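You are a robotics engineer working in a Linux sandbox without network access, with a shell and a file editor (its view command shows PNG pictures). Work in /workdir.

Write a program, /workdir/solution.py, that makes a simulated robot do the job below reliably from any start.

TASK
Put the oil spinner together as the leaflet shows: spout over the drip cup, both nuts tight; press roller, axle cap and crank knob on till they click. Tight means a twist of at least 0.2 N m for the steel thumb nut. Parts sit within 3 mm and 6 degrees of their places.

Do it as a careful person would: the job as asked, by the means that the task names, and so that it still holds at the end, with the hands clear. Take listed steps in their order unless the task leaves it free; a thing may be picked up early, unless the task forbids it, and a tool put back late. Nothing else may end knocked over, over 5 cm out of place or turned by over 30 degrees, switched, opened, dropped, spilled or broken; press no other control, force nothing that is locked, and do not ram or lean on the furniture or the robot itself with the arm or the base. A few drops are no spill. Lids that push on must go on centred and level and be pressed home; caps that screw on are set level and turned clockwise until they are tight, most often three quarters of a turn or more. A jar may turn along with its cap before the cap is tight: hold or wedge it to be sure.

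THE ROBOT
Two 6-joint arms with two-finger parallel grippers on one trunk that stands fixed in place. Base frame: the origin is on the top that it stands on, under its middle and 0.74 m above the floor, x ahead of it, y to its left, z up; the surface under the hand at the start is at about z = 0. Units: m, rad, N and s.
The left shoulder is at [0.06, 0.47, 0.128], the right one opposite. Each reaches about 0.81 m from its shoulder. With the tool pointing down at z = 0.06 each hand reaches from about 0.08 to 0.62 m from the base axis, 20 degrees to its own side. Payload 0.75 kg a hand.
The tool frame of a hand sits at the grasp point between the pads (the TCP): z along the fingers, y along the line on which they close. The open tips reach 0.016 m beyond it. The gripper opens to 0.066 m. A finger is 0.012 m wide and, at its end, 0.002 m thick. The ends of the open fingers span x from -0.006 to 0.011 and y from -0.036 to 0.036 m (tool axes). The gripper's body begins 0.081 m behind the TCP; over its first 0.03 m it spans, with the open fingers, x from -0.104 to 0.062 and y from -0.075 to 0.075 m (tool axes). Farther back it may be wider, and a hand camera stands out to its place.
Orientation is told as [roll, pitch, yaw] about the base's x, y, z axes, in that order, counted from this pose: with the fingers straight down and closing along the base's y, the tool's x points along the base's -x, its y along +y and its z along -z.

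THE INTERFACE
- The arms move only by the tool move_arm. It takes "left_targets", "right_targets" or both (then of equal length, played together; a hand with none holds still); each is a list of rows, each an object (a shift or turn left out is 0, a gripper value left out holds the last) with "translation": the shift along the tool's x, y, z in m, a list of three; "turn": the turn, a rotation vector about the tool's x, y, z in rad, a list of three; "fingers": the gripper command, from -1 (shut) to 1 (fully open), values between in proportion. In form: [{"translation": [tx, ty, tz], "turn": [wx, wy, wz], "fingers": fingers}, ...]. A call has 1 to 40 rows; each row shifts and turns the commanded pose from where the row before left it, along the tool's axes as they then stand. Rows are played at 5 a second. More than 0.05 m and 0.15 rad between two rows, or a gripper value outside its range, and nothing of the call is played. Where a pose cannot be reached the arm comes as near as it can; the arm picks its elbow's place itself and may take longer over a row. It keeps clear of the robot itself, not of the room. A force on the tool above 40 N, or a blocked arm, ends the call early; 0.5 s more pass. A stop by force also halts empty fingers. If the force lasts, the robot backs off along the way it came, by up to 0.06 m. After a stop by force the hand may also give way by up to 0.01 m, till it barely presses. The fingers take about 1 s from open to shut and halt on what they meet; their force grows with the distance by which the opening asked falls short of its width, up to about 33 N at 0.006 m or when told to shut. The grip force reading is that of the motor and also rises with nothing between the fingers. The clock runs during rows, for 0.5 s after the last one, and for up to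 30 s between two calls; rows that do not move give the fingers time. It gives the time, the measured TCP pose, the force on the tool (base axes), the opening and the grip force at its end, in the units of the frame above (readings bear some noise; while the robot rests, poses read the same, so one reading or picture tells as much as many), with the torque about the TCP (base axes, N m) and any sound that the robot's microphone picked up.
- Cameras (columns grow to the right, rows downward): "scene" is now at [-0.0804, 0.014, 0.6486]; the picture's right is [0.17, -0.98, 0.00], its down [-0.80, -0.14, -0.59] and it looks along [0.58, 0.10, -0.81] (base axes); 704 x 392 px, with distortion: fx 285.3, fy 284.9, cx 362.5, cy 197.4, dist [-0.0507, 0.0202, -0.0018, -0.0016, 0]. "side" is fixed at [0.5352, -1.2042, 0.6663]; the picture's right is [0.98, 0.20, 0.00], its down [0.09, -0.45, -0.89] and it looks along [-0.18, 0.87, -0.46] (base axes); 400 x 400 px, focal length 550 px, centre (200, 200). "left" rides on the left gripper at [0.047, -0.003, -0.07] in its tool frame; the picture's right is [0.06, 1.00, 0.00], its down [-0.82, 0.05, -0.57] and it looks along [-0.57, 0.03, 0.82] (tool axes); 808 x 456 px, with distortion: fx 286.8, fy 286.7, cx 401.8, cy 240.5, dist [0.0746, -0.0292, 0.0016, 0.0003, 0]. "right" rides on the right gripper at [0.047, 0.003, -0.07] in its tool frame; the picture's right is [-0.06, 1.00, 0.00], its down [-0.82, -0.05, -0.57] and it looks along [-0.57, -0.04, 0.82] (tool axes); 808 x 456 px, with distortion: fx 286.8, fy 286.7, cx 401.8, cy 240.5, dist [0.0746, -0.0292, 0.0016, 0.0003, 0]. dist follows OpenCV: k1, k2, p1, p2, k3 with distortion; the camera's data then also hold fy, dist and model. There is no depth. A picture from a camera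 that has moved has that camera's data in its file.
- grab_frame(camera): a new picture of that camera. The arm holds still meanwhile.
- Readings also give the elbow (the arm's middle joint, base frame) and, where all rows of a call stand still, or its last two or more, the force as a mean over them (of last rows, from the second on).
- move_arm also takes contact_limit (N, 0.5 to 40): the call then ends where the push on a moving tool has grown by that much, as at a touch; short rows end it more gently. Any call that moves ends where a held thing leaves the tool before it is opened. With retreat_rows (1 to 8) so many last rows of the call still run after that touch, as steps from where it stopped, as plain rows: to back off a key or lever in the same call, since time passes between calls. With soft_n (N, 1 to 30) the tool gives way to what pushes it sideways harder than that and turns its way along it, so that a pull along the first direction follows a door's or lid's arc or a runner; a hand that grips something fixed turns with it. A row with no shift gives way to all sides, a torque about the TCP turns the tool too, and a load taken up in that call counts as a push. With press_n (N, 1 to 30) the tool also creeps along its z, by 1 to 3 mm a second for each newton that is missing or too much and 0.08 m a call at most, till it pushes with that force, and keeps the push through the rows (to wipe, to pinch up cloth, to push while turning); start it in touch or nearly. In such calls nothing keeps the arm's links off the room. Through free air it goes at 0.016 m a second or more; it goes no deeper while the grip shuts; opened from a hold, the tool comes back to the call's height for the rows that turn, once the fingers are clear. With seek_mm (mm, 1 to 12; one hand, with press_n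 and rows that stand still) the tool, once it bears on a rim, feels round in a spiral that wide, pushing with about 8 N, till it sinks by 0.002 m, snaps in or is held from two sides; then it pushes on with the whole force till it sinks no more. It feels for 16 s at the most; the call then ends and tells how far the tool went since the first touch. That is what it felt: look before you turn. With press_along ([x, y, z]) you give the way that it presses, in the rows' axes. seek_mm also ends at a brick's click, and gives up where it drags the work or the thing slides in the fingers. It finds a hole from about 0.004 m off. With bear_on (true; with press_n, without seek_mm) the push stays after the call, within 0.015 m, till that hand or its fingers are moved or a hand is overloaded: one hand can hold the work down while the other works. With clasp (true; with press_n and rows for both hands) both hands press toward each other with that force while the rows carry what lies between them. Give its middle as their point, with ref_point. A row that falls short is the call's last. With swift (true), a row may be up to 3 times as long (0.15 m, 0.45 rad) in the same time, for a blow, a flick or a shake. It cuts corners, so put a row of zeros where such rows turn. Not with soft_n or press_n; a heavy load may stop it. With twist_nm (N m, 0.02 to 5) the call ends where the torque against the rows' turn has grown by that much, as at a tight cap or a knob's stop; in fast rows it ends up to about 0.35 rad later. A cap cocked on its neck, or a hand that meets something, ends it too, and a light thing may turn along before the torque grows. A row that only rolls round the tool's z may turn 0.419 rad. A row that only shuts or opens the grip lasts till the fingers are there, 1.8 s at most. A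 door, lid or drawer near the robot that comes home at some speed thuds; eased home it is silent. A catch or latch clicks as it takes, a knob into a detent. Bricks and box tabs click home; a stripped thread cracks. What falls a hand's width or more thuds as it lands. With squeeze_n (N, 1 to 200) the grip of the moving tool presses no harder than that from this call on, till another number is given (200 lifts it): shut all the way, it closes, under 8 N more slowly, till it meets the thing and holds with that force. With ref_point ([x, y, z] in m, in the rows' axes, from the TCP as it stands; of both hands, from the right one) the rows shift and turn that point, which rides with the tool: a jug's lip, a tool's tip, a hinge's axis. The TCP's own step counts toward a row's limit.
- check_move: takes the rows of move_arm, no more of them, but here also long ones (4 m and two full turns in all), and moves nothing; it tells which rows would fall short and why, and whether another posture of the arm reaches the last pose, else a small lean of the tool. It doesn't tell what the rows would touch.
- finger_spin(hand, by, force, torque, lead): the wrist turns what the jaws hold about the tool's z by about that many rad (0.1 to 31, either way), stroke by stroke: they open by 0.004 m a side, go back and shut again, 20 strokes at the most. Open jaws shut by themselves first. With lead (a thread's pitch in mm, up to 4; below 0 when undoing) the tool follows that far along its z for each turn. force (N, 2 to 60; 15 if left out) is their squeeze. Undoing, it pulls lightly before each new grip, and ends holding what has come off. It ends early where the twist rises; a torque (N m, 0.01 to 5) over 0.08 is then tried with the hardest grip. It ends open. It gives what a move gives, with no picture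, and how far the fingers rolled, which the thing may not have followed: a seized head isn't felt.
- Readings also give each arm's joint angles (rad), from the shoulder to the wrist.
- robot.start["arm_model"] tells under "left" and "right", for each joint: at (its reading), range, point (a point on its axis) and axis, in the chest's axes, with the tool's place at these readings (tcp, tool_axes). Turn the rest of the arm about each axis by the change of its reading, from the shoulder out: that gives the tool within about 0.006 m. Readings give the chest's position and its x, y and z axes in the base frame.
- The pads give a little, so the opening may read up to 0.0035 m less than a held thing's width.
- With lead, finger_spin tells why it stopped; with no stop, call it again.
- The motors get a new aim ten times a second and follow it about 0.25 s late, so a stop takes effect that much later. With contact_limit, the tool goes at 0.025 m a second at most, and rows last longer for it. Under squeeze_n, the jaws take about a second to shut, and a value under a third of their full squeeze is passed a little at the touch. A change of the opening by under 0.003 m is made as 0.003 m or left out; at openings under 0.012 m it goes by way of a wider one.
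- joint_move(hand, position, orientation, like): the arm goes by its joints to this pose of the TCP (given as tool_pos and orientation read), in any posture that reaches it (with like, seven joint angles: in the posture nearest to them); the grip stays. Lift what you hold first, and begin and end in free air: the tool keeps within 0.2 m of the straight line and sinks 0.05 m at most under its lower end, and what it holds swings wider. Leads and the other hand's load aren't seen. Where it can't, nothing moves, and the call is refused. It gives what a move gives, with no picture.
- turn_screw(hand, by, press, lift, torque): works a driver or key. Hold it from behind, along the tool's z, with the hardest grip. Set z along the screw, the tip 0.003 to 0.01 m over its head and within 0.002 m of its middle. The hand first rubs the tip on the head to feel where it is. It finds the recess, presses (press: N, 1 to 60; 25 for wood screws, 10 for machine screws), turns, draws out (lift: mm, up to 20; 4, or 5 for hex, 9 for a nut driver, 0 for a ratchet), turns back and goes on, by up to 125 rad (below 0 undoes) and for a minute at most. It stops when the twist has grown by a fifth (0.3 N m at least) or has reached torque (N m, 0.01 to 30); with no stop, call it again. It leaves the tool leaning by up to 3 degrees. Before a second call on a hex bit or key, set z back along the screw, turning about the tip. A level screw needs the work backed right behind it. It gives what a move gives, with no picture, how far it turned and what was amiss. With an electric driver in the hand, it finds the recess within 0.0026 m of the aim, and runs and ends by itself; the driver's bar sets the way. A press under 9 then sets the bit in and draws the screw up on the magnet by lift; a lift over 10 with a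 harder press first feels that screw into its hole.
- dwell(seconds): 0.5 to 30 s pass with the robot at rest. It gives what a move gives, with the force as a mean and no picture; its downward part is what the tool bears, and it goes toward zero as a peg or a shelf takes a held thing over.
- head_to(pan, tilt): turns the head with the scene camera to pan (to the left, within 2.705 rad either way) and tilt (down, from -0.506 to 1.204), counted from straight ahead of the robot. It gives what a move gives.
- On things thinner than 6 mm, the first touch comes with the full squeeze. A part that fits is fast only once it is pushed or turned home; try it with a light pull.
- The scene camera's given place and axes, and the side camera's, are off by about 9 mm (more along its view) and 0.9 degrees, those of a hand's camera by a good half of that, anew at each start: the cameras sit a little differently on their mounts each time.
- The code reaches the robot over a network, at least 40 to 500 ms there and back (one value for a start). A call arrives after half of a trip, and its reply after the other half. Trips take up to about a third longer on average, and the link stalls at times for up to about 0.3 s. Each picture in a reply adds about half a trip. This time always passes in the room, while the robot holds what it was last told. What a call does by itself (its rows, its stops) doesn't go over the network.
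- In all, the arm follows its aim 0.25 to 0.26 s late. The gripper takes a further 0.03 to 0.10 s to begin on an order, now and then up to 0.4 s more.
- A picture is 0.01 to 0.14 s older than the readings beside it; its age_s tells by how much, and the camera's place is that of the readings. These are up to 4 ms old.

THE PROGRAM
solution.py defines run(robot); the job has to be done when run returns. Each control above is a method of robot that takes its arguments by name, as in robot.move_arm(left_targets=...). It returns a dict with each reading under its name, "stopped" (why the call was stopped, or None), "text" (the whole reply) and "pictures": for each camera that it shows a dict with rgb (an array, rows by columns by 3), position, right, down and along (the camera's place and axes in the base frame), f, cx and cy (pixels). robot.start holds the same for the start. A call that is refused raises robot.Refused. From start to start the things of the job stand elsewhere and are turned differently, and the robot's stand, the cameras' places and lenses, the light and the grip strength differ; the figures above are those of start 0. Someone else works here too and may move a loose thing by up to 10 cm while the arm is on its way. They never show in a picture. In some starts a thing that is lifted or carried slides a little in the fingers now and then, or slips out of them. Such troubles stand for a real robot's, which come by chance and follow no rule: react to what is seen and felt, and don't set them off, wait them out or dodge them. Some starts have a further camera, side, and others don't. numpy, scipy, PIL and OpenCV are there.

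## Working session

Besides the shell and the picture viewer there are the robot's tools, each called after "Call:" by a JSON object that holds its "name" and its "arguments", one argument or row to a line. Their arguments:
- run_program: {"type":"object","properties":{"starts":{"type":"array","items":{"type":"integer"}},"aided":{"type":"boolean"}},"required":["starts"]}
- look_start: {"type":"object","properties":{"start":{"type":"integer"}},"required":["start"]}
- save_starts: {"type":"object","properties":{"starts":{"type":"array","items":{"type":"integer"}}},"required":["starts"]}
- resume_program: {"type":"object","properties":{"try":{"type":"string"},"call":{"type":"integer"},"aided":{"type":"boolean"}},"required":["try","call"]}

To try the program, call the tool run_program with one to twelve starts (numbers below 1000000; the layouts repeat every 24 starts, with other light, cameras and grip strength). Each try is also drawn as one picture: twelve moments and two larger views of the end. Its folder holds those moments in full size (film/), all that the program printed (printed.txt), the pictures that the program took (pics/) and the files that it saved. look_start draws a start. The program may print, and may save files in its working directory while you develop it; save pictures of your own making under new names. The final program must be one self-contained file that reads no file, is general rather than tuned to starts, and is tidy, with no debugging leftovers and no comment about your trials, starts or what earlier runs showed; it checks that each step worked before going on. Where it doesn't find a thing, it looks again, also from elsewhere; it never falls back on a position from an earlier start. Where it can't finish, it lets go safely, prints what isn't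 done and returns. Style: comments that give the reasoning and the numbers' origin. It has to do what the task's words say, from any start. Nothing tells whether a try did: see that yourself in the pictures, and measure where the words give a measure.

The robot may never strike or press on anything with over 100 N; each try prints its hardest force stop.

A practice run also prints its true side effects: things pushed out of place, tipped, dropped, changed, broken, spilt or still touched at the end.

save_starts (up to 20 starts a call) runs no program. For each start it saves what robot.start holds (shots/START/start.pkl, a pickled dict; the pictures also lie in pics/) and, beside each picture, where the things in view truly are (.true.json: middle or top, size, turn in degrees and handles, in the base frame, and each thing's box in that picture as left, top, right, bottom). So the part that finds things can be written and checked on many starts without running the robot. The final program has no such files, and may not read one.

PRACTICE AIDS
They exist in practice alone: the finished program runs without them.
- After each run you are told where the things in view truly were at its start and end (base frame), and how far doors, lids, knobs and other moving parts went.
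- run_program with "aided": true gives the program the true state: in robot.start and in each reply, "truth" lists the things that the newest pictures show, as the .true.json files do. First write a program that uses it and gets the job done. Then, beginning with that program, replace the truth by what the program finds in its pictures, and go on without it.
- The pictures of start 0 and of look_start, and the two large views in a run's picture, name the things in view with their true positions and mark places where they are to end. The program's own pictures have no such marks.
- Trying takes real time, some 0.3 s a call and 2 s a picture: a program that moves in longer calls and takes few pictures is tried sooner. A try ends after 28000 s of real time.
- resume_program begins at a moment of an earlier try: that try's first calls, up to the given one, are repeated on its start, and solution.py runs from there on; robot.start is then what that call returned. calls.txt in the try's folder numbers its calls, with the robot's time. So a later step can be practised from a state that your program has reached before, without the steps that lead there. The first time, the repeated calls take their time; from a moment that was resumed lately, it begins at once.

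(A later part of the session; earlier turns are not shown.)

View /tmp/m.png

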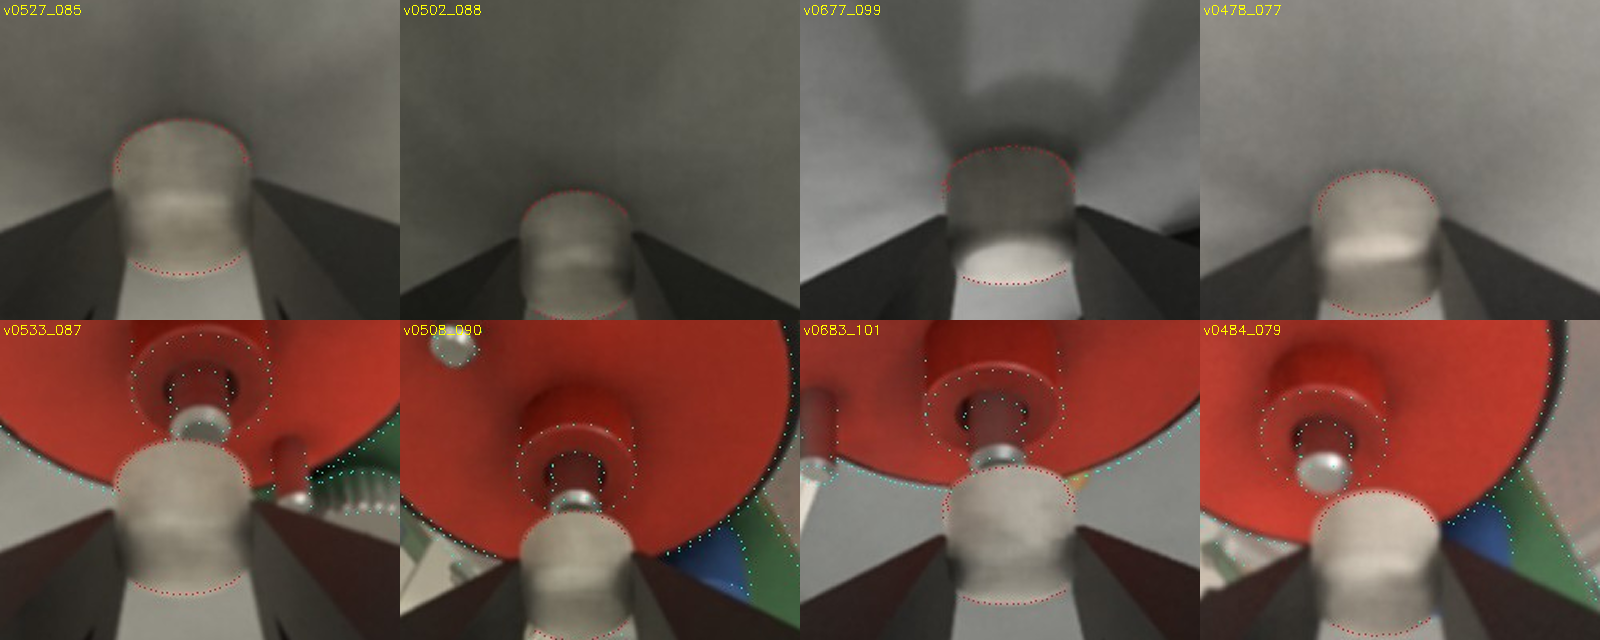

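```bash
cd /workdir && wc -l src/*.py dev/z_*.py && cat src/a_head.py src/b_shapes.py src/e_arm.py
```

```text
   116 src/a_head.py
   263 src/b_shapes.py
   166 src/c_vision.py
   330 src/d_find.py
   247 src/e_arm.py
   329 src/f_plan.py
   336 src/g_bench.py
   579 src/h_job.py
    12 src/i_run.py
    83 dev/z_job.py
    15 dev/z_kp.py
    24 dev/z_note.py
    26 dev/z_nut.py
    17 dev/z_probe.py
    35 dev/z_sweep.py
    28 dev/z_touch.py
    27 dev/z_twist.py
  2633 total
"""Puts the oil spinner together.

The leaflet's order: bush and cup, drum, basket, lid, two sleeves, bar, two nuts, wheel and roller, cap and knob.

The holes leave about half a millimetre of play, while the arms' readings are off by millimetres and degrees.
So each arm first measures its own errors by looking at the spinner's base from several sides. After that every
part is measured by the hand's camera on the table, in the fingers and in its place, by fitting its outline
to the picture. A part that one grip cannot take all the way is set down and taken again, by either hand.

Frames are 4 x 4 matrices, in metres; shapes are given in millimetres.
"""
from dataclasses import dataclass
from functools import cached_property

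import cv2
import numpy as np
from numpy.lib.stride_tricks import sliding_window_view
from scipy.optimize import least_squares
from scipy.spatial import ConvexHull, cKDTree
from scipy.spatial.transform import Rotation

MM = 1e-3
DEG = np.pi / 180
EYE = np.eye(4)
X, Y, Z = 0, 1, 2


class Mishap(Exception):
    """A step went wrong in a way that looking again and starting it anew may mend."""


# ---------------------------------------------------------------- frames

def frame(turn=np.eye(3), place=(0, 0, 0)):
    result = np.eye(4)
    result[:3, :3], result[:3, 3] = turn, place
    return result


def shift(x=0.0, y=0.0, z=0.0):
    """A shift, or an array of them."""
    place = np.stack(np.broadcast_arrays(x, y, z), -1)
    result = np.tile(EYE, place.shape[:-1] + (1, 1))
    result[..., :3, 3] = place
    return result


def spin(axis, angle):
    """A turn about a coordinate axis, or an array of them."""
    result = np.tile(EYE, np.shape(angle) + (1, 1))
    i, j = (axis + 1) % 3, (axis + 2) % 3
    result[..., i, i] = result[..., j, j] = np.cos(angle)
    result[..., j, i], result[..., i, j] = np.sin(angle), -np.sin(angle)
    return result


def nudge(step):
    """The frame of a rotation vector followed by a shift (six numbers)."""
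    return frame(Rotation.from_rotvec(step[:3]).as_matrix(), step[3:])


def step_of(pose):
    """The inverse of nudge, also for an array of frames."""
    return np.concatenate([Rotation.from_matrix(pose[..., :3, :3]).as_rotvec(), pose[..., :3, 3]], -1)


def inv(pose):
    result = np.zeros_like(pose)
    result[..., :3, :3] = np.swapaxes(pose[..., :3, :3], -1, -2)
    result[..., :3, 3:] = -result[..., :3, :3] @ pose[..., :3, 3:]
    result[..., 3, 3] = 1
    return result


def apply(pose, points):
    """Points (n x 3, or a single one) carried by a frame or by each of an array of frames."""
    points = np.asarray(points, float)
    moved = np.atleast_2d(points) @ np.swapaxes(pose[..., :3, :3], -1, -2) + pose[..., None, :3, 3]
    return moved[..., 0, :] if points.ndim == 1 else moved


def about(point, motion):
    """The motion, given in the room's axes, with its turn centred on the point."""
    return shift(*point) @ motion @ shift(*-np.asarray(point))


def length(vectors):
    return np.linalg.norm(vectors, axis=-1)


def unit(vectors):
    return vectors / (length(vectors)[..., None] + 1e-12)


def span(low, high, step):
    """Evenly spaced values with both ends, at most one step apart."""
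    return np.linspace(low, high, max(int(np.ceil((high - low) / step - 1e-9)), 1) + 1)


def grid(*axes):
    return [values.ravel() for values in np.meshgrid(*axes, indexing="ij")]


def yaw_of(pose):
    return np.arctan2(pose[1, 0], pose[0, 0])


def flattened(pose):
    """The pose as it would stand on the table."""
    return shift(*pose[:2, 3]) @ spin(Z, yaw_of(pose))


def lean_of(pose):
    return np.arccos(np.clip(pose[2, 2], -1, 1))


# ---------------------------------------------------------------- shapes

def ring(radius, height, count):
    """Points of a level circle and its tangents."""
    angle = np.arange(count) * 2 * np.pi / count
    cos, sin, flat = np.cos(angle), np.sin(angle), np.zeros(count)
    return np.c_[radius * cos, radius * sin, flat + height], np.c_[-sin, cos, flat]


def line(start, end, density):
    """Points of a straight edge and its tangents."""
    count = int(np.clip(length(end - start) * density, 3, 60))
    return np.linspace(start, end, count), np.tile(unit(end - start), (count, 1))


class Tube:
    """An upright cylinder, perhaps bored or tapered.

    edges names those that show well in pictures: t and b for the outer rims at top and bottom, i and j for
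    the bore's, s for the two sides; with o, the rims show only where they bound the outline. A rounded rim
    shows further in, by the bevel.
    """

    def __init__(self, radius, bottom, top, edges="tsb", bore=0.0, foot=None, bevel=0.0, at=(0, 0, 0), turn=EYE):
        self.radius, self.bottom, self.top = radius * MM, bottom * MM, top * MM
        self.bore, self.bevel, self.foot = bore * MM, bevel * MM, (foot or radius) * MM
        self.edges, self.pose = edges, shift(*np.array(at) * MM) @ turn
        self.ball = np.array([0, 0, (top + bottom) / 2, np.hypot(radius, (top - bottom) / 2)]) * MM

    def outline(self, eye, density):
        rims = {"t": (self.radius - self.bevel, self.top - self.bevel), "i": (self.bore, self.top),
                "b": (self.foot - self.bevel, self.bottom + self.bevel), "j": (self.bore, self.bottom)}
        found = [ring(radius, height, int(np.clip(2 * np.pi * radius * density, 12, 120)))
                 for key, (radius, height) in rims.items() if key in self.edges]
        if "o" in self.edges:
            between_faces = [(((eye - points) * points)[:, :2].sum(1) > 0)
                             & ((eye[Z] - points[:, Z]) * (points[:, Z] - self.ball[Z]) > 0) for points, _ in found]
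            found = [(points[~inner], tangents[~inner]) for (points, tangents), inner in zip(found, between_faces)]
        level = self.foot + (self.radius - self.foot) * (eye[Z] - self.bottom) / (self.top - self.bottom)
        if "s" in self.edges and abs(level) < length(eye[:2]):
            for side in (-1, 1):
                angle = np.arctan2(eye[Y], eye[X]) + side * np.arccos(level / length(eye[:2]))
                out = np.array([np.cos(angle), np.sin(angle), 0])
                low, high = self.foot * out + [0, 0, self.bottom], self.radius * out + [0, 0, self.top]
                found.append(line(0.92 * low + 0.08 * high, 0.08 * low + 0.92 * high, density))
        return found

    def hides(self, eye, points):
        slack = 0.25 * MM + 1.2 * self.bevel    # keeps a shape from hiding its own edges
        ray = points - eye
        rise = np.where(abs(ray[:, Z]) < 1e-9, 1e-9, ray[:, Z])
        ends = np.sort([(self.bottom + slack - eye[Z]) / rise, (self.top - slack - eye[Z]) / rise], axis=0)
        first, last = np.maximum(ends[0], 0), np.minimum(ends[1], 1)
        nearest = np.clip(-(ray[:, :2] @ eye[:2]) / (length(ray[:, :2]) ** 2 + 1e-12), first, last)
        at_first, at_last, closest = (length(eye[:2] + t[:, None] * ray[:, :2]) for t in (first, last, nearest))
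        in_bore = np.maximum(at_first, at_last) < self.bore + slack if self.bore else False
        return (first < last) & (closest < min(self.radius, self.foot) - slack) & np.logical_not(in_bore)

    def surface(self, step):
        rings = [(np.interp(z, (self.bottom, self.top), (self.foot, self.radius)), z)
                 for z in span(self.bottom, self.top, step)]
        rings += [(radius, self.top) for radius in span(self.bore, self.radius, step)[:-1]]
        return np.vstack([ring(radius, z, max(int(2 * np.pi * radius / step), 6))[0] for radius, z in rings])


class Slab:
    """A plate with a convex plan, corners anticlockwise. Its edges are used short of the rounded corners."""

    def __init__(self, corners, bottom, top, edges="t", corner=2.0, pose=EYE):
        self.corners, self.bottom, self.top = np.array(corners) * MM, bottom * MM, top * MM
        self.edges, self.corner, self.pose = edges, corner * MM, pose
        self.ahead = unit(np.roll(self.corners, -1, 0) - self.corners)
        out = np.c_[self.ahead[:, Y], -self.ahead[:, X], np.zeros(len(corners))]
        self.normals = np.vstack([out, (0, 0, 1), (0, 0, -1)])
        self.offsets = np.r_[(out[:, :2] * self.corners).sum(1), self.top, -self.bottom]
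        middle = self.corners.mean(0)
        self.ball = np.r_[middle, self.top, length(self.corners - middle).max() + self.top - self.bottom]

    def outline(self, eye, density):
        starts = self.corners + self.corner * self.ahead
        ends = np.roll(self.corners, -1, 0) - self.corner * self.ahead
        return [line(np.r_[start, z], np.r_[end, z], density) for start, end in zip(starts, ends)
                for key, z in (("t", self.top), ("b", self.bottom)) if key in self.edges]

    def hides(self, eye, points):
        rate = (points - eye) @ self.normals.T + 1e-12
        crossing = (self.offsets - 0.3 * MM - self.normals @ eye) / rate
        return np.where(rate < 0, crossing, 0).max(1).clip(0) < np.where(rate > 0, crossing, 1).min(1).clip(None, 1)

    def surface(self, step):
        plan = np.column_stack(grid(*map(span, self.corners.min(0), self.corners.max(0), (step, step))))
        plan = plan[(plan @ self.normals[:-2, :2].T <= self.offsets[:-2] + 1e-6).all(1)]
        return np.vstack([np.c_[plan, np.full(len(plan), z)] for z in (self.bottom, self.top)])


class Wire:
    """A straight edge that hides nothing."""

    pose, ball = EYE, np.zeros(4)

    def __init__(self, start, end):
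        self.start, self.end = np.array(start) * MM, np.array(end) * MM

    def outline(self, eye, density):
        return [line(self.start, self.end, density)]

    def hides(self, eye, points):
        return np.zeros(len(points), bool)


class Body:
    """A rigid set of shapes. Each has a frame, and a ball (middle and radius) that encloses it."""

    def __init__(self, *shapes):
        self.shapes = [(shape, shape.pose) for shape in shapes]

    def joined(self, others):
        """This body with others, each given with its frame."""
        result = Body()
        result.shapes = self.shapes + [(shape, pose @ own) for body, pose in others for shape, own in body.shapes]
        return result

    def outline(self, eye, density):
        """The points of the edges that the eye sees, and their tangents."""
        found = [(apply(pose, points), tangents @ pose[:3, :3].T)
                 for (shape, pose), own_eye in zip(self.shapes, apply(self.backs, eye))
                 for points, tangents in shape.outline(own_eye, density)]
        points, tangents = (np.vstack(column) for column in zip(*found))
        seen = ~self.hides(eye, points)
        return points[seen], tangents[seen]

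    def hides(self, eye, points):
        hidden = np.zeros(len(points), bool)
        if self.shapes and len(points):
            to_balls = self.balls[:, :3] - eye
            in_line = unit(points - eye) @ to_balls.T > np.sqrt(abs(length(to_balls) ** 2 - self.balls[:, 3] ** 2))
            in_line |= length(to_balls) < self.balls[:, 3]
            for k in np.flatnonzero(in_line.any(0)):
                some, back = in_line[:, k], self.backs[k]
                hidden[some] |= self.shapes[k][0].hides(apply(back, eye), apply(back, points[some]))
        return hidden

    @cached_property
    def backs(self):
        return inv(np.array([pose for _, pose in self.shapes]))

    @cached_property
    def balls(self):
        return np.array([[*pose[:3, :3] @ shape.ball[:3] + pose[:3, 3], shape.ball[3]] for shape, pose in self.shapes])

    def surface(self, step):
        return np.vstack([apply(pose, shape.surface(step)) for shape, pose in self.shapes])

    @cached_property
    def cloud(self):
        """Points on the surface, closer together than a finger is wide."""
        return self.surface(7 * MM)


def box(x0, x1, y0, y1):
    return [(x0, y0), (x1, y0), (x1, y1), (x0, y1)]


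# ---------------------------------------------------------------- the parts

# All sizes were measured by fitting these shapes to close pictures of the parts. A part's frame lies under its
# axis as it stands. The base's frame lies under the centre pin, x towards the wheel's side, the cup towards -y.
POST, AXLE, CRANK, CUP_RING = 112.0, 51.4, 29.1, -108.4

BASE = Body(
    Slab([(-40, -141.8), (40, -141.8), (129.6, -50), (129.6, 59.7), (-129.6, 59.7), (-129.6, -50)], 0, 12.6, corner=12),
    Slab(box(-100.4, -43.7, -70.4, -45.7), 14, 14.1),                                   # label
    Tube(24.2, 14, 15.9, "t", at=(0, CUP_RING, 0)),
    Tube(42, 14, 47, ""), Tube(50, 47, 49.5, "t"),                                      # pedestal
    Tube(12.5, 49.5, 63.4, "t"), Tube(4, 63.4, 101, "s"),                               # collar and centre pin
    *[shape for side in (-1, 1) for shape in (
        Tube(8.5, 14, 107.2, "ts", at=(side * POST, 0, 0)),                             # post
        Tube(3.9, 107.2, 168, "s", at=(side * POST, 0, 0)),                             # its stud
        Tube(3.1, 29, 65, "s", at=(side * 10.2, -76.8, 0)))])                           # fork for the spout

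# The leaflet leans back from its foot edge (its frame, x away from the robot); its stand ends 193 mm behind.
LEAFLET = Body(Slab(box(0, 308, -210, 210), -1, 0, pose=shift(z=5 * MM) @ spin(Y, -59 * DEG)))
LEAFLET_DEPTH = 193 * MM

UPRIGHT, LYING, UPTURNED = 0.0, 90 * DEG, 180 * DEG
HEADINGS = np.arange(0, 360, 15) * DEG
AT_AXIS = tuple((0, 0, heading) for heading in HEADINGS)
AT_DRUM_WALL = tuple((69 * np.cos(a), 69 * np.sin(a), a + side * 90 * DEG) for a in HEADINGS for side in (-1, 1))
ACROSS_BAR = tuple((x, 0, heading) for x in (0, 20, -20) for heading in (0, 180 * DEG))


@dataclass(eq=False)
class Part:
    name: str
    body: Body                  # its first shape has the part's colour
    colour: str
    width: float                # mm between the pads
    floor: float                # mm above the part's foot that the fingertips go down to
    grips: tuple = AT_AXIS      # where in its plan the pads may close (mm), and the hand's heading there
    rests: tuple = (UPRIGHT,)   # the leans at which it can rest on the table, the usual one first
    mark: Body = None           # the detail that tells which way it faces
    turns: tuple = ()           # the turns that change nothing but the mark's place
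    is_round: bool = True       # whether its turn about its own axis is of no account
    squeeze: float = 200.0      # N; 200 is the gripper's full force
    pad: float = 4.0            # mm along the tool's x at which it is held; the pads' middle unless it has to spin

    @cached_property
< truncated lines 343-351 >
...):
        """Roughly its centre of mass."""
        return np.array([0, 0, self.body.cloud[:, Z].mean()])

    @cached_property
    def face(self):
        """Points on the coloured shape."""
        return Body(self.body.shapes[0][0]).surface(max(self.radius / 8, 2.5 * MM))

    def resting(self, lean):
        """The part's frame as it rests with that lean, its middle over the origin."""
        pose = spin(Y, lean) @ shift(z=-self.height / 2)
        return shift(z=-apply(pose, self.body.cloud)[:, Z].min()) @ pose


ANY_YAW, HALF_TURN = spin(Z, np.arange(0, 360, 1.5) * DEG), spin(Z, np.r_[0, np.pi])
SPOUT = Tube(6, 72, 96, "ts", at=(0, 0, 8), turn=spin(X, 90 * DEG))
AXLE_PIN = Tube(4, 10, 41, "ts", bevel=0.5, at=(AXLE, 0, 0))
CRANK_PIN = Tube(3, 11.2, 25, "ts", bevel=0.5, at=(CRANK, 0, 0))
HOLE = Body(Tube(3.5, 0, 0.1, "b"), Tube(40, -3, 3, "", 8))    # the hood keeps grazing views from counting


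def push_on(name, tube, colour, floor, rests=(UPRIGHT, LYING)):
    """A cylinder with a blind hole in its foot."""
    return Part(name, Body(tube), colour, 2 * tube.radius / MM, floor, rests=rests, mark=HOLE,
                turns=np.array([EYE, shift(z=tube.top) @ spin(Y, UPTURNED)]))


BUSH = Part("bearing bush", Body(Tube(11, 0, 10, "tsbij", 4.45, bevel=0.2)), "white", 22, 2, rests=(UPRIGHT, LYING))
CUP = Part("drip cup", Body(Tube(25, 0, 28, "tib", 23.8, foot=20.85), Tube(20.8, 0, 2, "")), "yellow", 49, 14,
           rests=(UPRIGHT, LYING), squeeze=8)
DRUM = Part("drum", Body(Tube(70, 0, 80, "tis", 67.9), Tube(69, 0, 2, "", 13.3), Tube(16.5, 2, 13.1, "ti", 13.3), SPOUT),
            "steel", 2, 58, AT_DRUM_WALL, mark=Body(SPOUT), turns=ANY_YAW, is_round=False)
BASKET = Part("basket", Body(Tube(58, 0, 44.6, "tisb", 54.8), Tube(57, 0, 2, ""), Tube(9, 2, 44.6, "ts"),
                             Tube(4, 44.6, 96, "ts", bevel=0.5)), "orange", 8, 72)
LID = Part("lid", Body(Tube(15, 9.5, 21.3, "tsbi", 4.95, bevel=0.3), Tube(72, 6, 9, "t", 4.95), Tube(66, 0, 6, "", 64)),
           "black", 29.6, 11.5)
SLEEVE = Part("spacer sleeve", Body(Tube(9, 0, 40, "tsbij", 4.45, bevel=0.2)), "black", 18, 22, rests=(UPRIGHT, LYING))
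BAR = Part("bridge bar", Body(Slab(box(-128, 128, -18, 18), 0, 10, "tb", 3), AXLE_PIN,
                              *[Tube(radius, 9.9, 10, "t", at=(x, 0, 0)) for x, radius in ((-POST, 4.5), (0, 5.2), (POST, 4.5))]),
           "green", 36, 1.5, ACROSS_BAR, mark=Body(AXLE_PIN), turns=HALF_TURN, is_round=False)
NUT = Part("thumb nut", Body(Tube(12.6, 4, 14, "tsbi", 4.3), Tube(8, 0, 4, "bj", 4.3)), "steel", 25.2, 4,
           rests=(UPRIGHT, LYING), pad=0)
WHEEL = Part("hand wheel", Body(Tube(37.2, 0, 11.2, "t"), Tube(40, 2.6, 9.4, "tb"), Tube(9.9, 11.2, 22, "tis", 4.43), CRANK_PIN),
             "red", 19.8, 13, mark=Body(CRANK_PIN), turns=ANY_YAW, is_round=False)
ROLLER = push_on("drive roller", Tube(11, 0, 18, bevel=0.3), "blue", 5)
CAP = push_on("axle cap", Tube(9, 0, 13, "tsbo", bevel=0.6), "white", 3)
KNOB = push_on("crank knob", Tube(9, 0, 36, "tsbo", bevel=0.6), "tan", 16, rests=(LYING, UPRIGHT))
# ---------------------------------------------------------------- the arms

# Link lengths from robot.start["arm_model"]. The joint angles used here are zero with the arm stretched out
# level; the limits are the model's, a little narrowed.
UPPER_ARM, FOREARM, HAND = 0.3059, 0.3, 0.1998
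FLANGE = spin(Y, 90 * DEG)
LOWEST = np.array([-2.9, -3.1, 0.0, -2.0, 0.25, -2.9])
HIGHEST = np.array([2.9, -0.25, 2.6, 2.0, 2.1, 2.9])
STRETCH = 0.595                 # shoulder to wrist; at the full 0.606 the elbow would have no control left
DOWNWARD = spin(Y, 180 * DEG)   # the tool at orientation zero
FULL_OPENING = 66 * MM

# A joint comes to rest short of its aim: by its friction, either way, and by its sag. Both were measured over
# many moves, in degrees, as a constant and a share for each N m that the arm's own weight puts on the joint.
FRICTION = np.array([[0.16, 0.53, 0.44, 0.1, 0.22, 0.14], [0, 0.08, 0, 0, 0, 0]]) * DEG
SAG = np.array([[0, 0.18, 0.41, 0, 0, 0], [0, 0.15, 0, 0.66, 0.28, 0]]) * DEG


def links(angles):
    """The frames of elbow, wrist and tool, from the shoulder."""
    q = np.moveaxis(angles, -1, 0)
    elbow = spin(Z, q[0]) @ spin(Y, q[1]) @ shift(UPPER_ARM)
    wrist = elbow @ spin(Y, q[2]) @ shift(FOREARM)
    return elbow, wrist, wrist @ spin(X, q[3]) @ spin(Y, q[4]) @ spin(X, q[5]) @ shift(HAND) @ FLANGE


def angles_for(tool):
    """Joint angles, elbow up, for tool frames given from the shoulder, and the stretch that they take."""
    wrist = tool[..., :3, 3] - HAND * tool[..., :3, Z]
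    stretch = length(wrist)
    far = np.clip(stretch, 0.02, UPPER_ARM + FOREARM - 1e-6)
    swing = np.arctan2(wrist[..., Y], wrist[..., X])
    lift = -np.arcsin(wrist[..., Z] / stretch) - np.arccos((UPPER_ARM**2 + far**2 - FOREARM**2) / (2 * UPPER_ARM * far))
    bend = np.arccos((far**2 - UPPER_ARM**2 - FOREARM**2) / (2 * UPPER_ARM * FOREARM))
    rest = spin(Y, -lift - bend) @ spin(Z, -swing) @ tool @ FLANGE.T
    return np.stack([swing, lift, bend, np.arctan2(rest[..., 1, 0], -rest[..., 2, 0]),
                     np.arccos(np.clip(rest[..., 0, 0], -1, 1)), np.arctan2(rest[..., 0, 1], rest[..., 0, 2])], -1), stretch


def burden(angles):
    """The moments (N m) of the arm's weight that matter, taking 8, 9 and 9 N for upper arm, forearm and hand."""
    elbow, wrist, tool = links(angles)
    hand = 9 * 0.4 * (tool - wrist)[..., :3, 3]
    arm = 8.5 * elbow[..., :3, 3] + 13.5 * wrist[..., :3, 3] + hand
    axes = (elbow[..., :3, Y], wrist[..., :3, X], (wrist @ spin(X, angles[..., 3]))[..., :3, Y])
    result = np.zeros(angles.shape)
    for joint, axis, lever in zip((1, 3, 4), axes, (arm, hand, hand)):
        result[..., joint] = axis[..., Y] * lever[..., X] - axis[..., X] * lever[..., Y]
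    return result


def eased(count):
    """Shares of a way for so many rows, starting and ending gently."""
    speed = np.minimum(np.minimum(np.arange(count), np.arange(count)[::-1]) + 0.5, 2.0)
    return np.cumsum(speed) / speed.sum()


def rows_for(way, turn, pace):
    """How many eased rows a move of that length and turn takes at this share of the greatest speed."""
    return int(np.ceil(max(way / 0.04, turn / 0.12) / pace + 1.5))


class Link:
    """The line to the robot, with its latest readings and the sounds it has reported."""

    def __init__(self, robot):
        self.robot, self.reply, self.heard = robot, robot.start, ""

    def call(self, control, **arguments):
        try:
            self.reply = getattr(self.robot, control)(**arguments)
        except self.robot.Refused as refusal:
            raise Mishap(f"{control} was refused: {refusal}") from refusal
        self.heard += str(self.reply.get("heard", ""))
        return self.reply

    def picture(self, camera):
        return self.robot.grab_frame(camera=camera)["pictures"][camera]


class Arm:
    """One arm. angles are the joints as read; pose is where the tool truly is, given the measured errors."""

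    def __init__(self, link, side):
        self.link, self.side = link, side
        start = link.robot.start
        self.shoulder = shift(*np.add(start["chest position"], start["arm_model"][side]["point"][1]))
        self.read_mount = inv(self.read_pose) @ View(start["pictures"][side]).read
        self.set_errors(np.zeros(18))
        self.aim = self.read_pose       # the commanded pose, from which the rows count
        self.bias = np.zeros(6)         # what the friction model leaves unexplained, such as a load's sag
        self.moves = 0                  # free moves since the load last changed
        self.held = None
        self.errand = None              # while the hand is down among things: its goal, and how far it came down

    def set_errors(self, errors):
        """The errors of the shoulder's frame, of the six joints' zeros and of the camera's mount."""
        self.errors, self.zeros = errors, errors[6:12]
        self.root, self.mount = self.shoulder @ nudge(errors[:6]), self.read_mount @ nudge(errors[12:])

    def reading(self, name):
        return self.link.reply[f"{self.side}_{name}"]

    @property
    def read_pose(self):
        return frame(Rotation.from_euler("xyz", self.reading("orientation")).as_matrix(),
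                     self.reading("tool_pos")) @ DOWNWARD

    @property
    def angles(self):
        return angles_for(inv(self.shoulder) @ self.read_pose)[0]

    @property
    def pose(self):
        return self.pose_at(self.angles)

    @property
    def opening(self):
        return self.reading("grip_width")

    @property
    def has_lost_load(self):
        return self.held is not None and self.opening < self.held.part.width * MM / 2

    def pose_at(self, angles):
        return self.root @ links(angles + self.zeros)[2]

    def solve(self, poses):
        """The joint angles for true poses, and the spare reach (m), which is negative where there are none."""
        angles, stretch = angles_for(inv(self.root) @ poses)
        angles = angles - self.zeros
        return angles, np.where(((angles > LOWEST) & (angles < HIGHEST)).all(-1), STRETCH - stretch, -1.0)

    def look(self):
        view = View(self.link.picture(self.side), self.opening)
        view.angles = angles_for(inv(self.shoulder) @ view.read @ inv(self.read_mount))[0]
        self.place_view(view)
        return view

    def place_view(self, view):
        view.mount, view.tool = self.mount, self.pose_at(view.angles)
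        view.pose = view.tool @ self.mount

    def take_aim(self):
        """Makes the commanded pose a known one; only in free air."""
        self.aim = self.read_pose
        self.link.call("joint_move", hand=self.side, position=list(self.reading("tool_pos")),
                       orientation=list(self.reading("orientation")))

    def send(self, aims, opening=None, rest=1, **options):
        """Plays rows through the commanded poses, then holds still for some rows."""
        rows = []
        for aim in aims:
            step = step_of(inv(self.aim) @ aim)
            most = 0.41 if abs(np.delete(step, Z)).max() < 1e-7 else 0.145    # a row's limits; a plain roll may be longer
            count = int(max(length(step[:3]) / most, length(step[3:]) / 0.048)) + 1
            for k in range(count):
                row = step_of(inv(nudge(step * k / count)) @ nudge(step * (k + 1) / count)).round(7)
                rows.append({"translation": row[3:].tolist(), "turn": row[:3].tolist()})
            self.aim = aim
        rows += [{"translation": [0.0, 0.0, 0.0]} for _ in range(rest)]
        if opening is not None:
            rows[0]["fingers"] = float(np.clip(2 * opening / FULL_OPENING - 1, -1, 1))
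        for first in range(0, len(rows), 40):
            reply = self.link.call("move_arm", **{f"{self.side}_targets": rows[first:first + 40]}, **options)
            if reply["stopped"]:
                self.aim = self.read_pose
                break
        return reply

    def lead(self, angles, way):
        """The aim's lead over joints that move forward (way 1) or back (-1), or that are to stay put (0)."""
        moments = burden(angles)
        return way * (FRICTION[0] + FRICTION[1] * moments) - SAG[0] - SAG[1] * moments + self.bias

    def drive(self, path, free=True, **options):
        """Moves the joints through the rows of the path. Only moves in free air teach about friction."""
        path = np.atleast_2d(path)
        steps = np.diff(np.vstack([self.angles, path]), axis=0)
        way = np.sign(steps) * (abs(steps) > 1e-5)
        for k in range(1, len(way)):
            way[k] = np.where(way[k] == 0, way[k - 1], way[k])
        reply = self.send(self.shoulder @ links(path + self.lead(path, way))[2], **options)
        if reply["stopped"]:
            if free:
                raise Mishap(reply["stopped"])
        elif free:
            # Each call's aim is off by about a millimetre at random, so a miss is believed only in part.
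            self.bias += max(1 / (self.moves + 1.5), 0.25) * abs(way[-1]) * np.clip(path[-1] - self.angles, -DEG, DEG)
            self.moves += 1
        return reply

    def swept(self, stations, pace=1.0):
        """The rows of a path that runs straight, in joint angles, from station to station."""
        rows = []
        for start, end in zip(stations, stations[1:]):
            poses = self.pose_at(np.linspace(start, end, 9))
            steps = step_of(inv(poses[:-1]) @ poses[1:])
            count = rows_for(length(steps[:, 3:]).sum(), length(steps[:, :3]).sum(), pace)
            rows.append(start + eased(count)[:, None] * (end - start))
        return np.vstack(rows)

    def straight(self, goal, pace=0.5):
        """The rows of a path on which the tool runs straight to the goal."""
        start = self.pose
        step = step_of(inv(start) @ goal)
        shares = eased(rows_for(length(step[3:]), length(step[:3]), pace))
        return self.solve(np.array([start @ nudge(share * step) for share in shares]))[0]

    def glide(self, goal, pace=0.5, **options):
        return self.drive(self.straight(goal, pace), **options)

    def withdraw(self, **options):
        """Goes straight up to the height from which the errand began."""
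        goal, lift = self.errand
        self.glide(shift(z=max(goal[Z, 3] + lift - self.pose[Z, 3], 0)) @ self.pose, **options)
        self.errand = None

    def rates(self, point):
        """How the tool turns and how a point of it (room) moves with each joint: 6 x 6."""
        moved = self.pose_at(self.angles + 1e-5 * np.eye(6)) @ inv(self.pose)
        return step_of(shift(*-point) @ moved @ shift(*point)).T / 1e-5

    def settle(self, goal, point, tolerance=0.5 * MM, turn=2 * DEG):
        """Brings a point of the tool (its frame) to its place in the goal pose; gives the sideways miss.

        Turning the shoulder or the elbow back means crossing up to 20 mm of slack, so the last millimetres are
        made with the swing and the wrist, at the price of a fraction of a degree in lean.
        """
        allowed = np.array([0.8 * DEG, 0.8 * DEG, turn, tolerance, tolerance, 2 * MM])
        for attempt in range(7):
            here = apply(self.pose, point)
            miss = step_of(shift(*-here) @ goal @ inv(self.pose) @ shift(*here))
            if attempt == 6 or (length(miss[3:5]) < tolerance and (abs(miss) < allowed).all()):
                return length(miss[3:5])
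            rates = self.rates(here) / allowed[:, None]
            for joints in ([0, 4], [0, 4, 5], [0, 3, 4, 5], [0, 1, 3, 4, 5], [0, 1, 2, 3, 4, 5]):
                step = np.zeros(6)
                step[joints] = np.linalg.lstsq(rates[:, joints], miss / allowed, rcond=None)[0]
                if abs(rates @ step - miss / allowed).max() < 0.85:
                    break
            self.drive(self.angles + np.where(abs(step) > 0.02 * DEG, step, 0))

    def grip(self, opening, **options):
        return self.send([], opening, **options)
```

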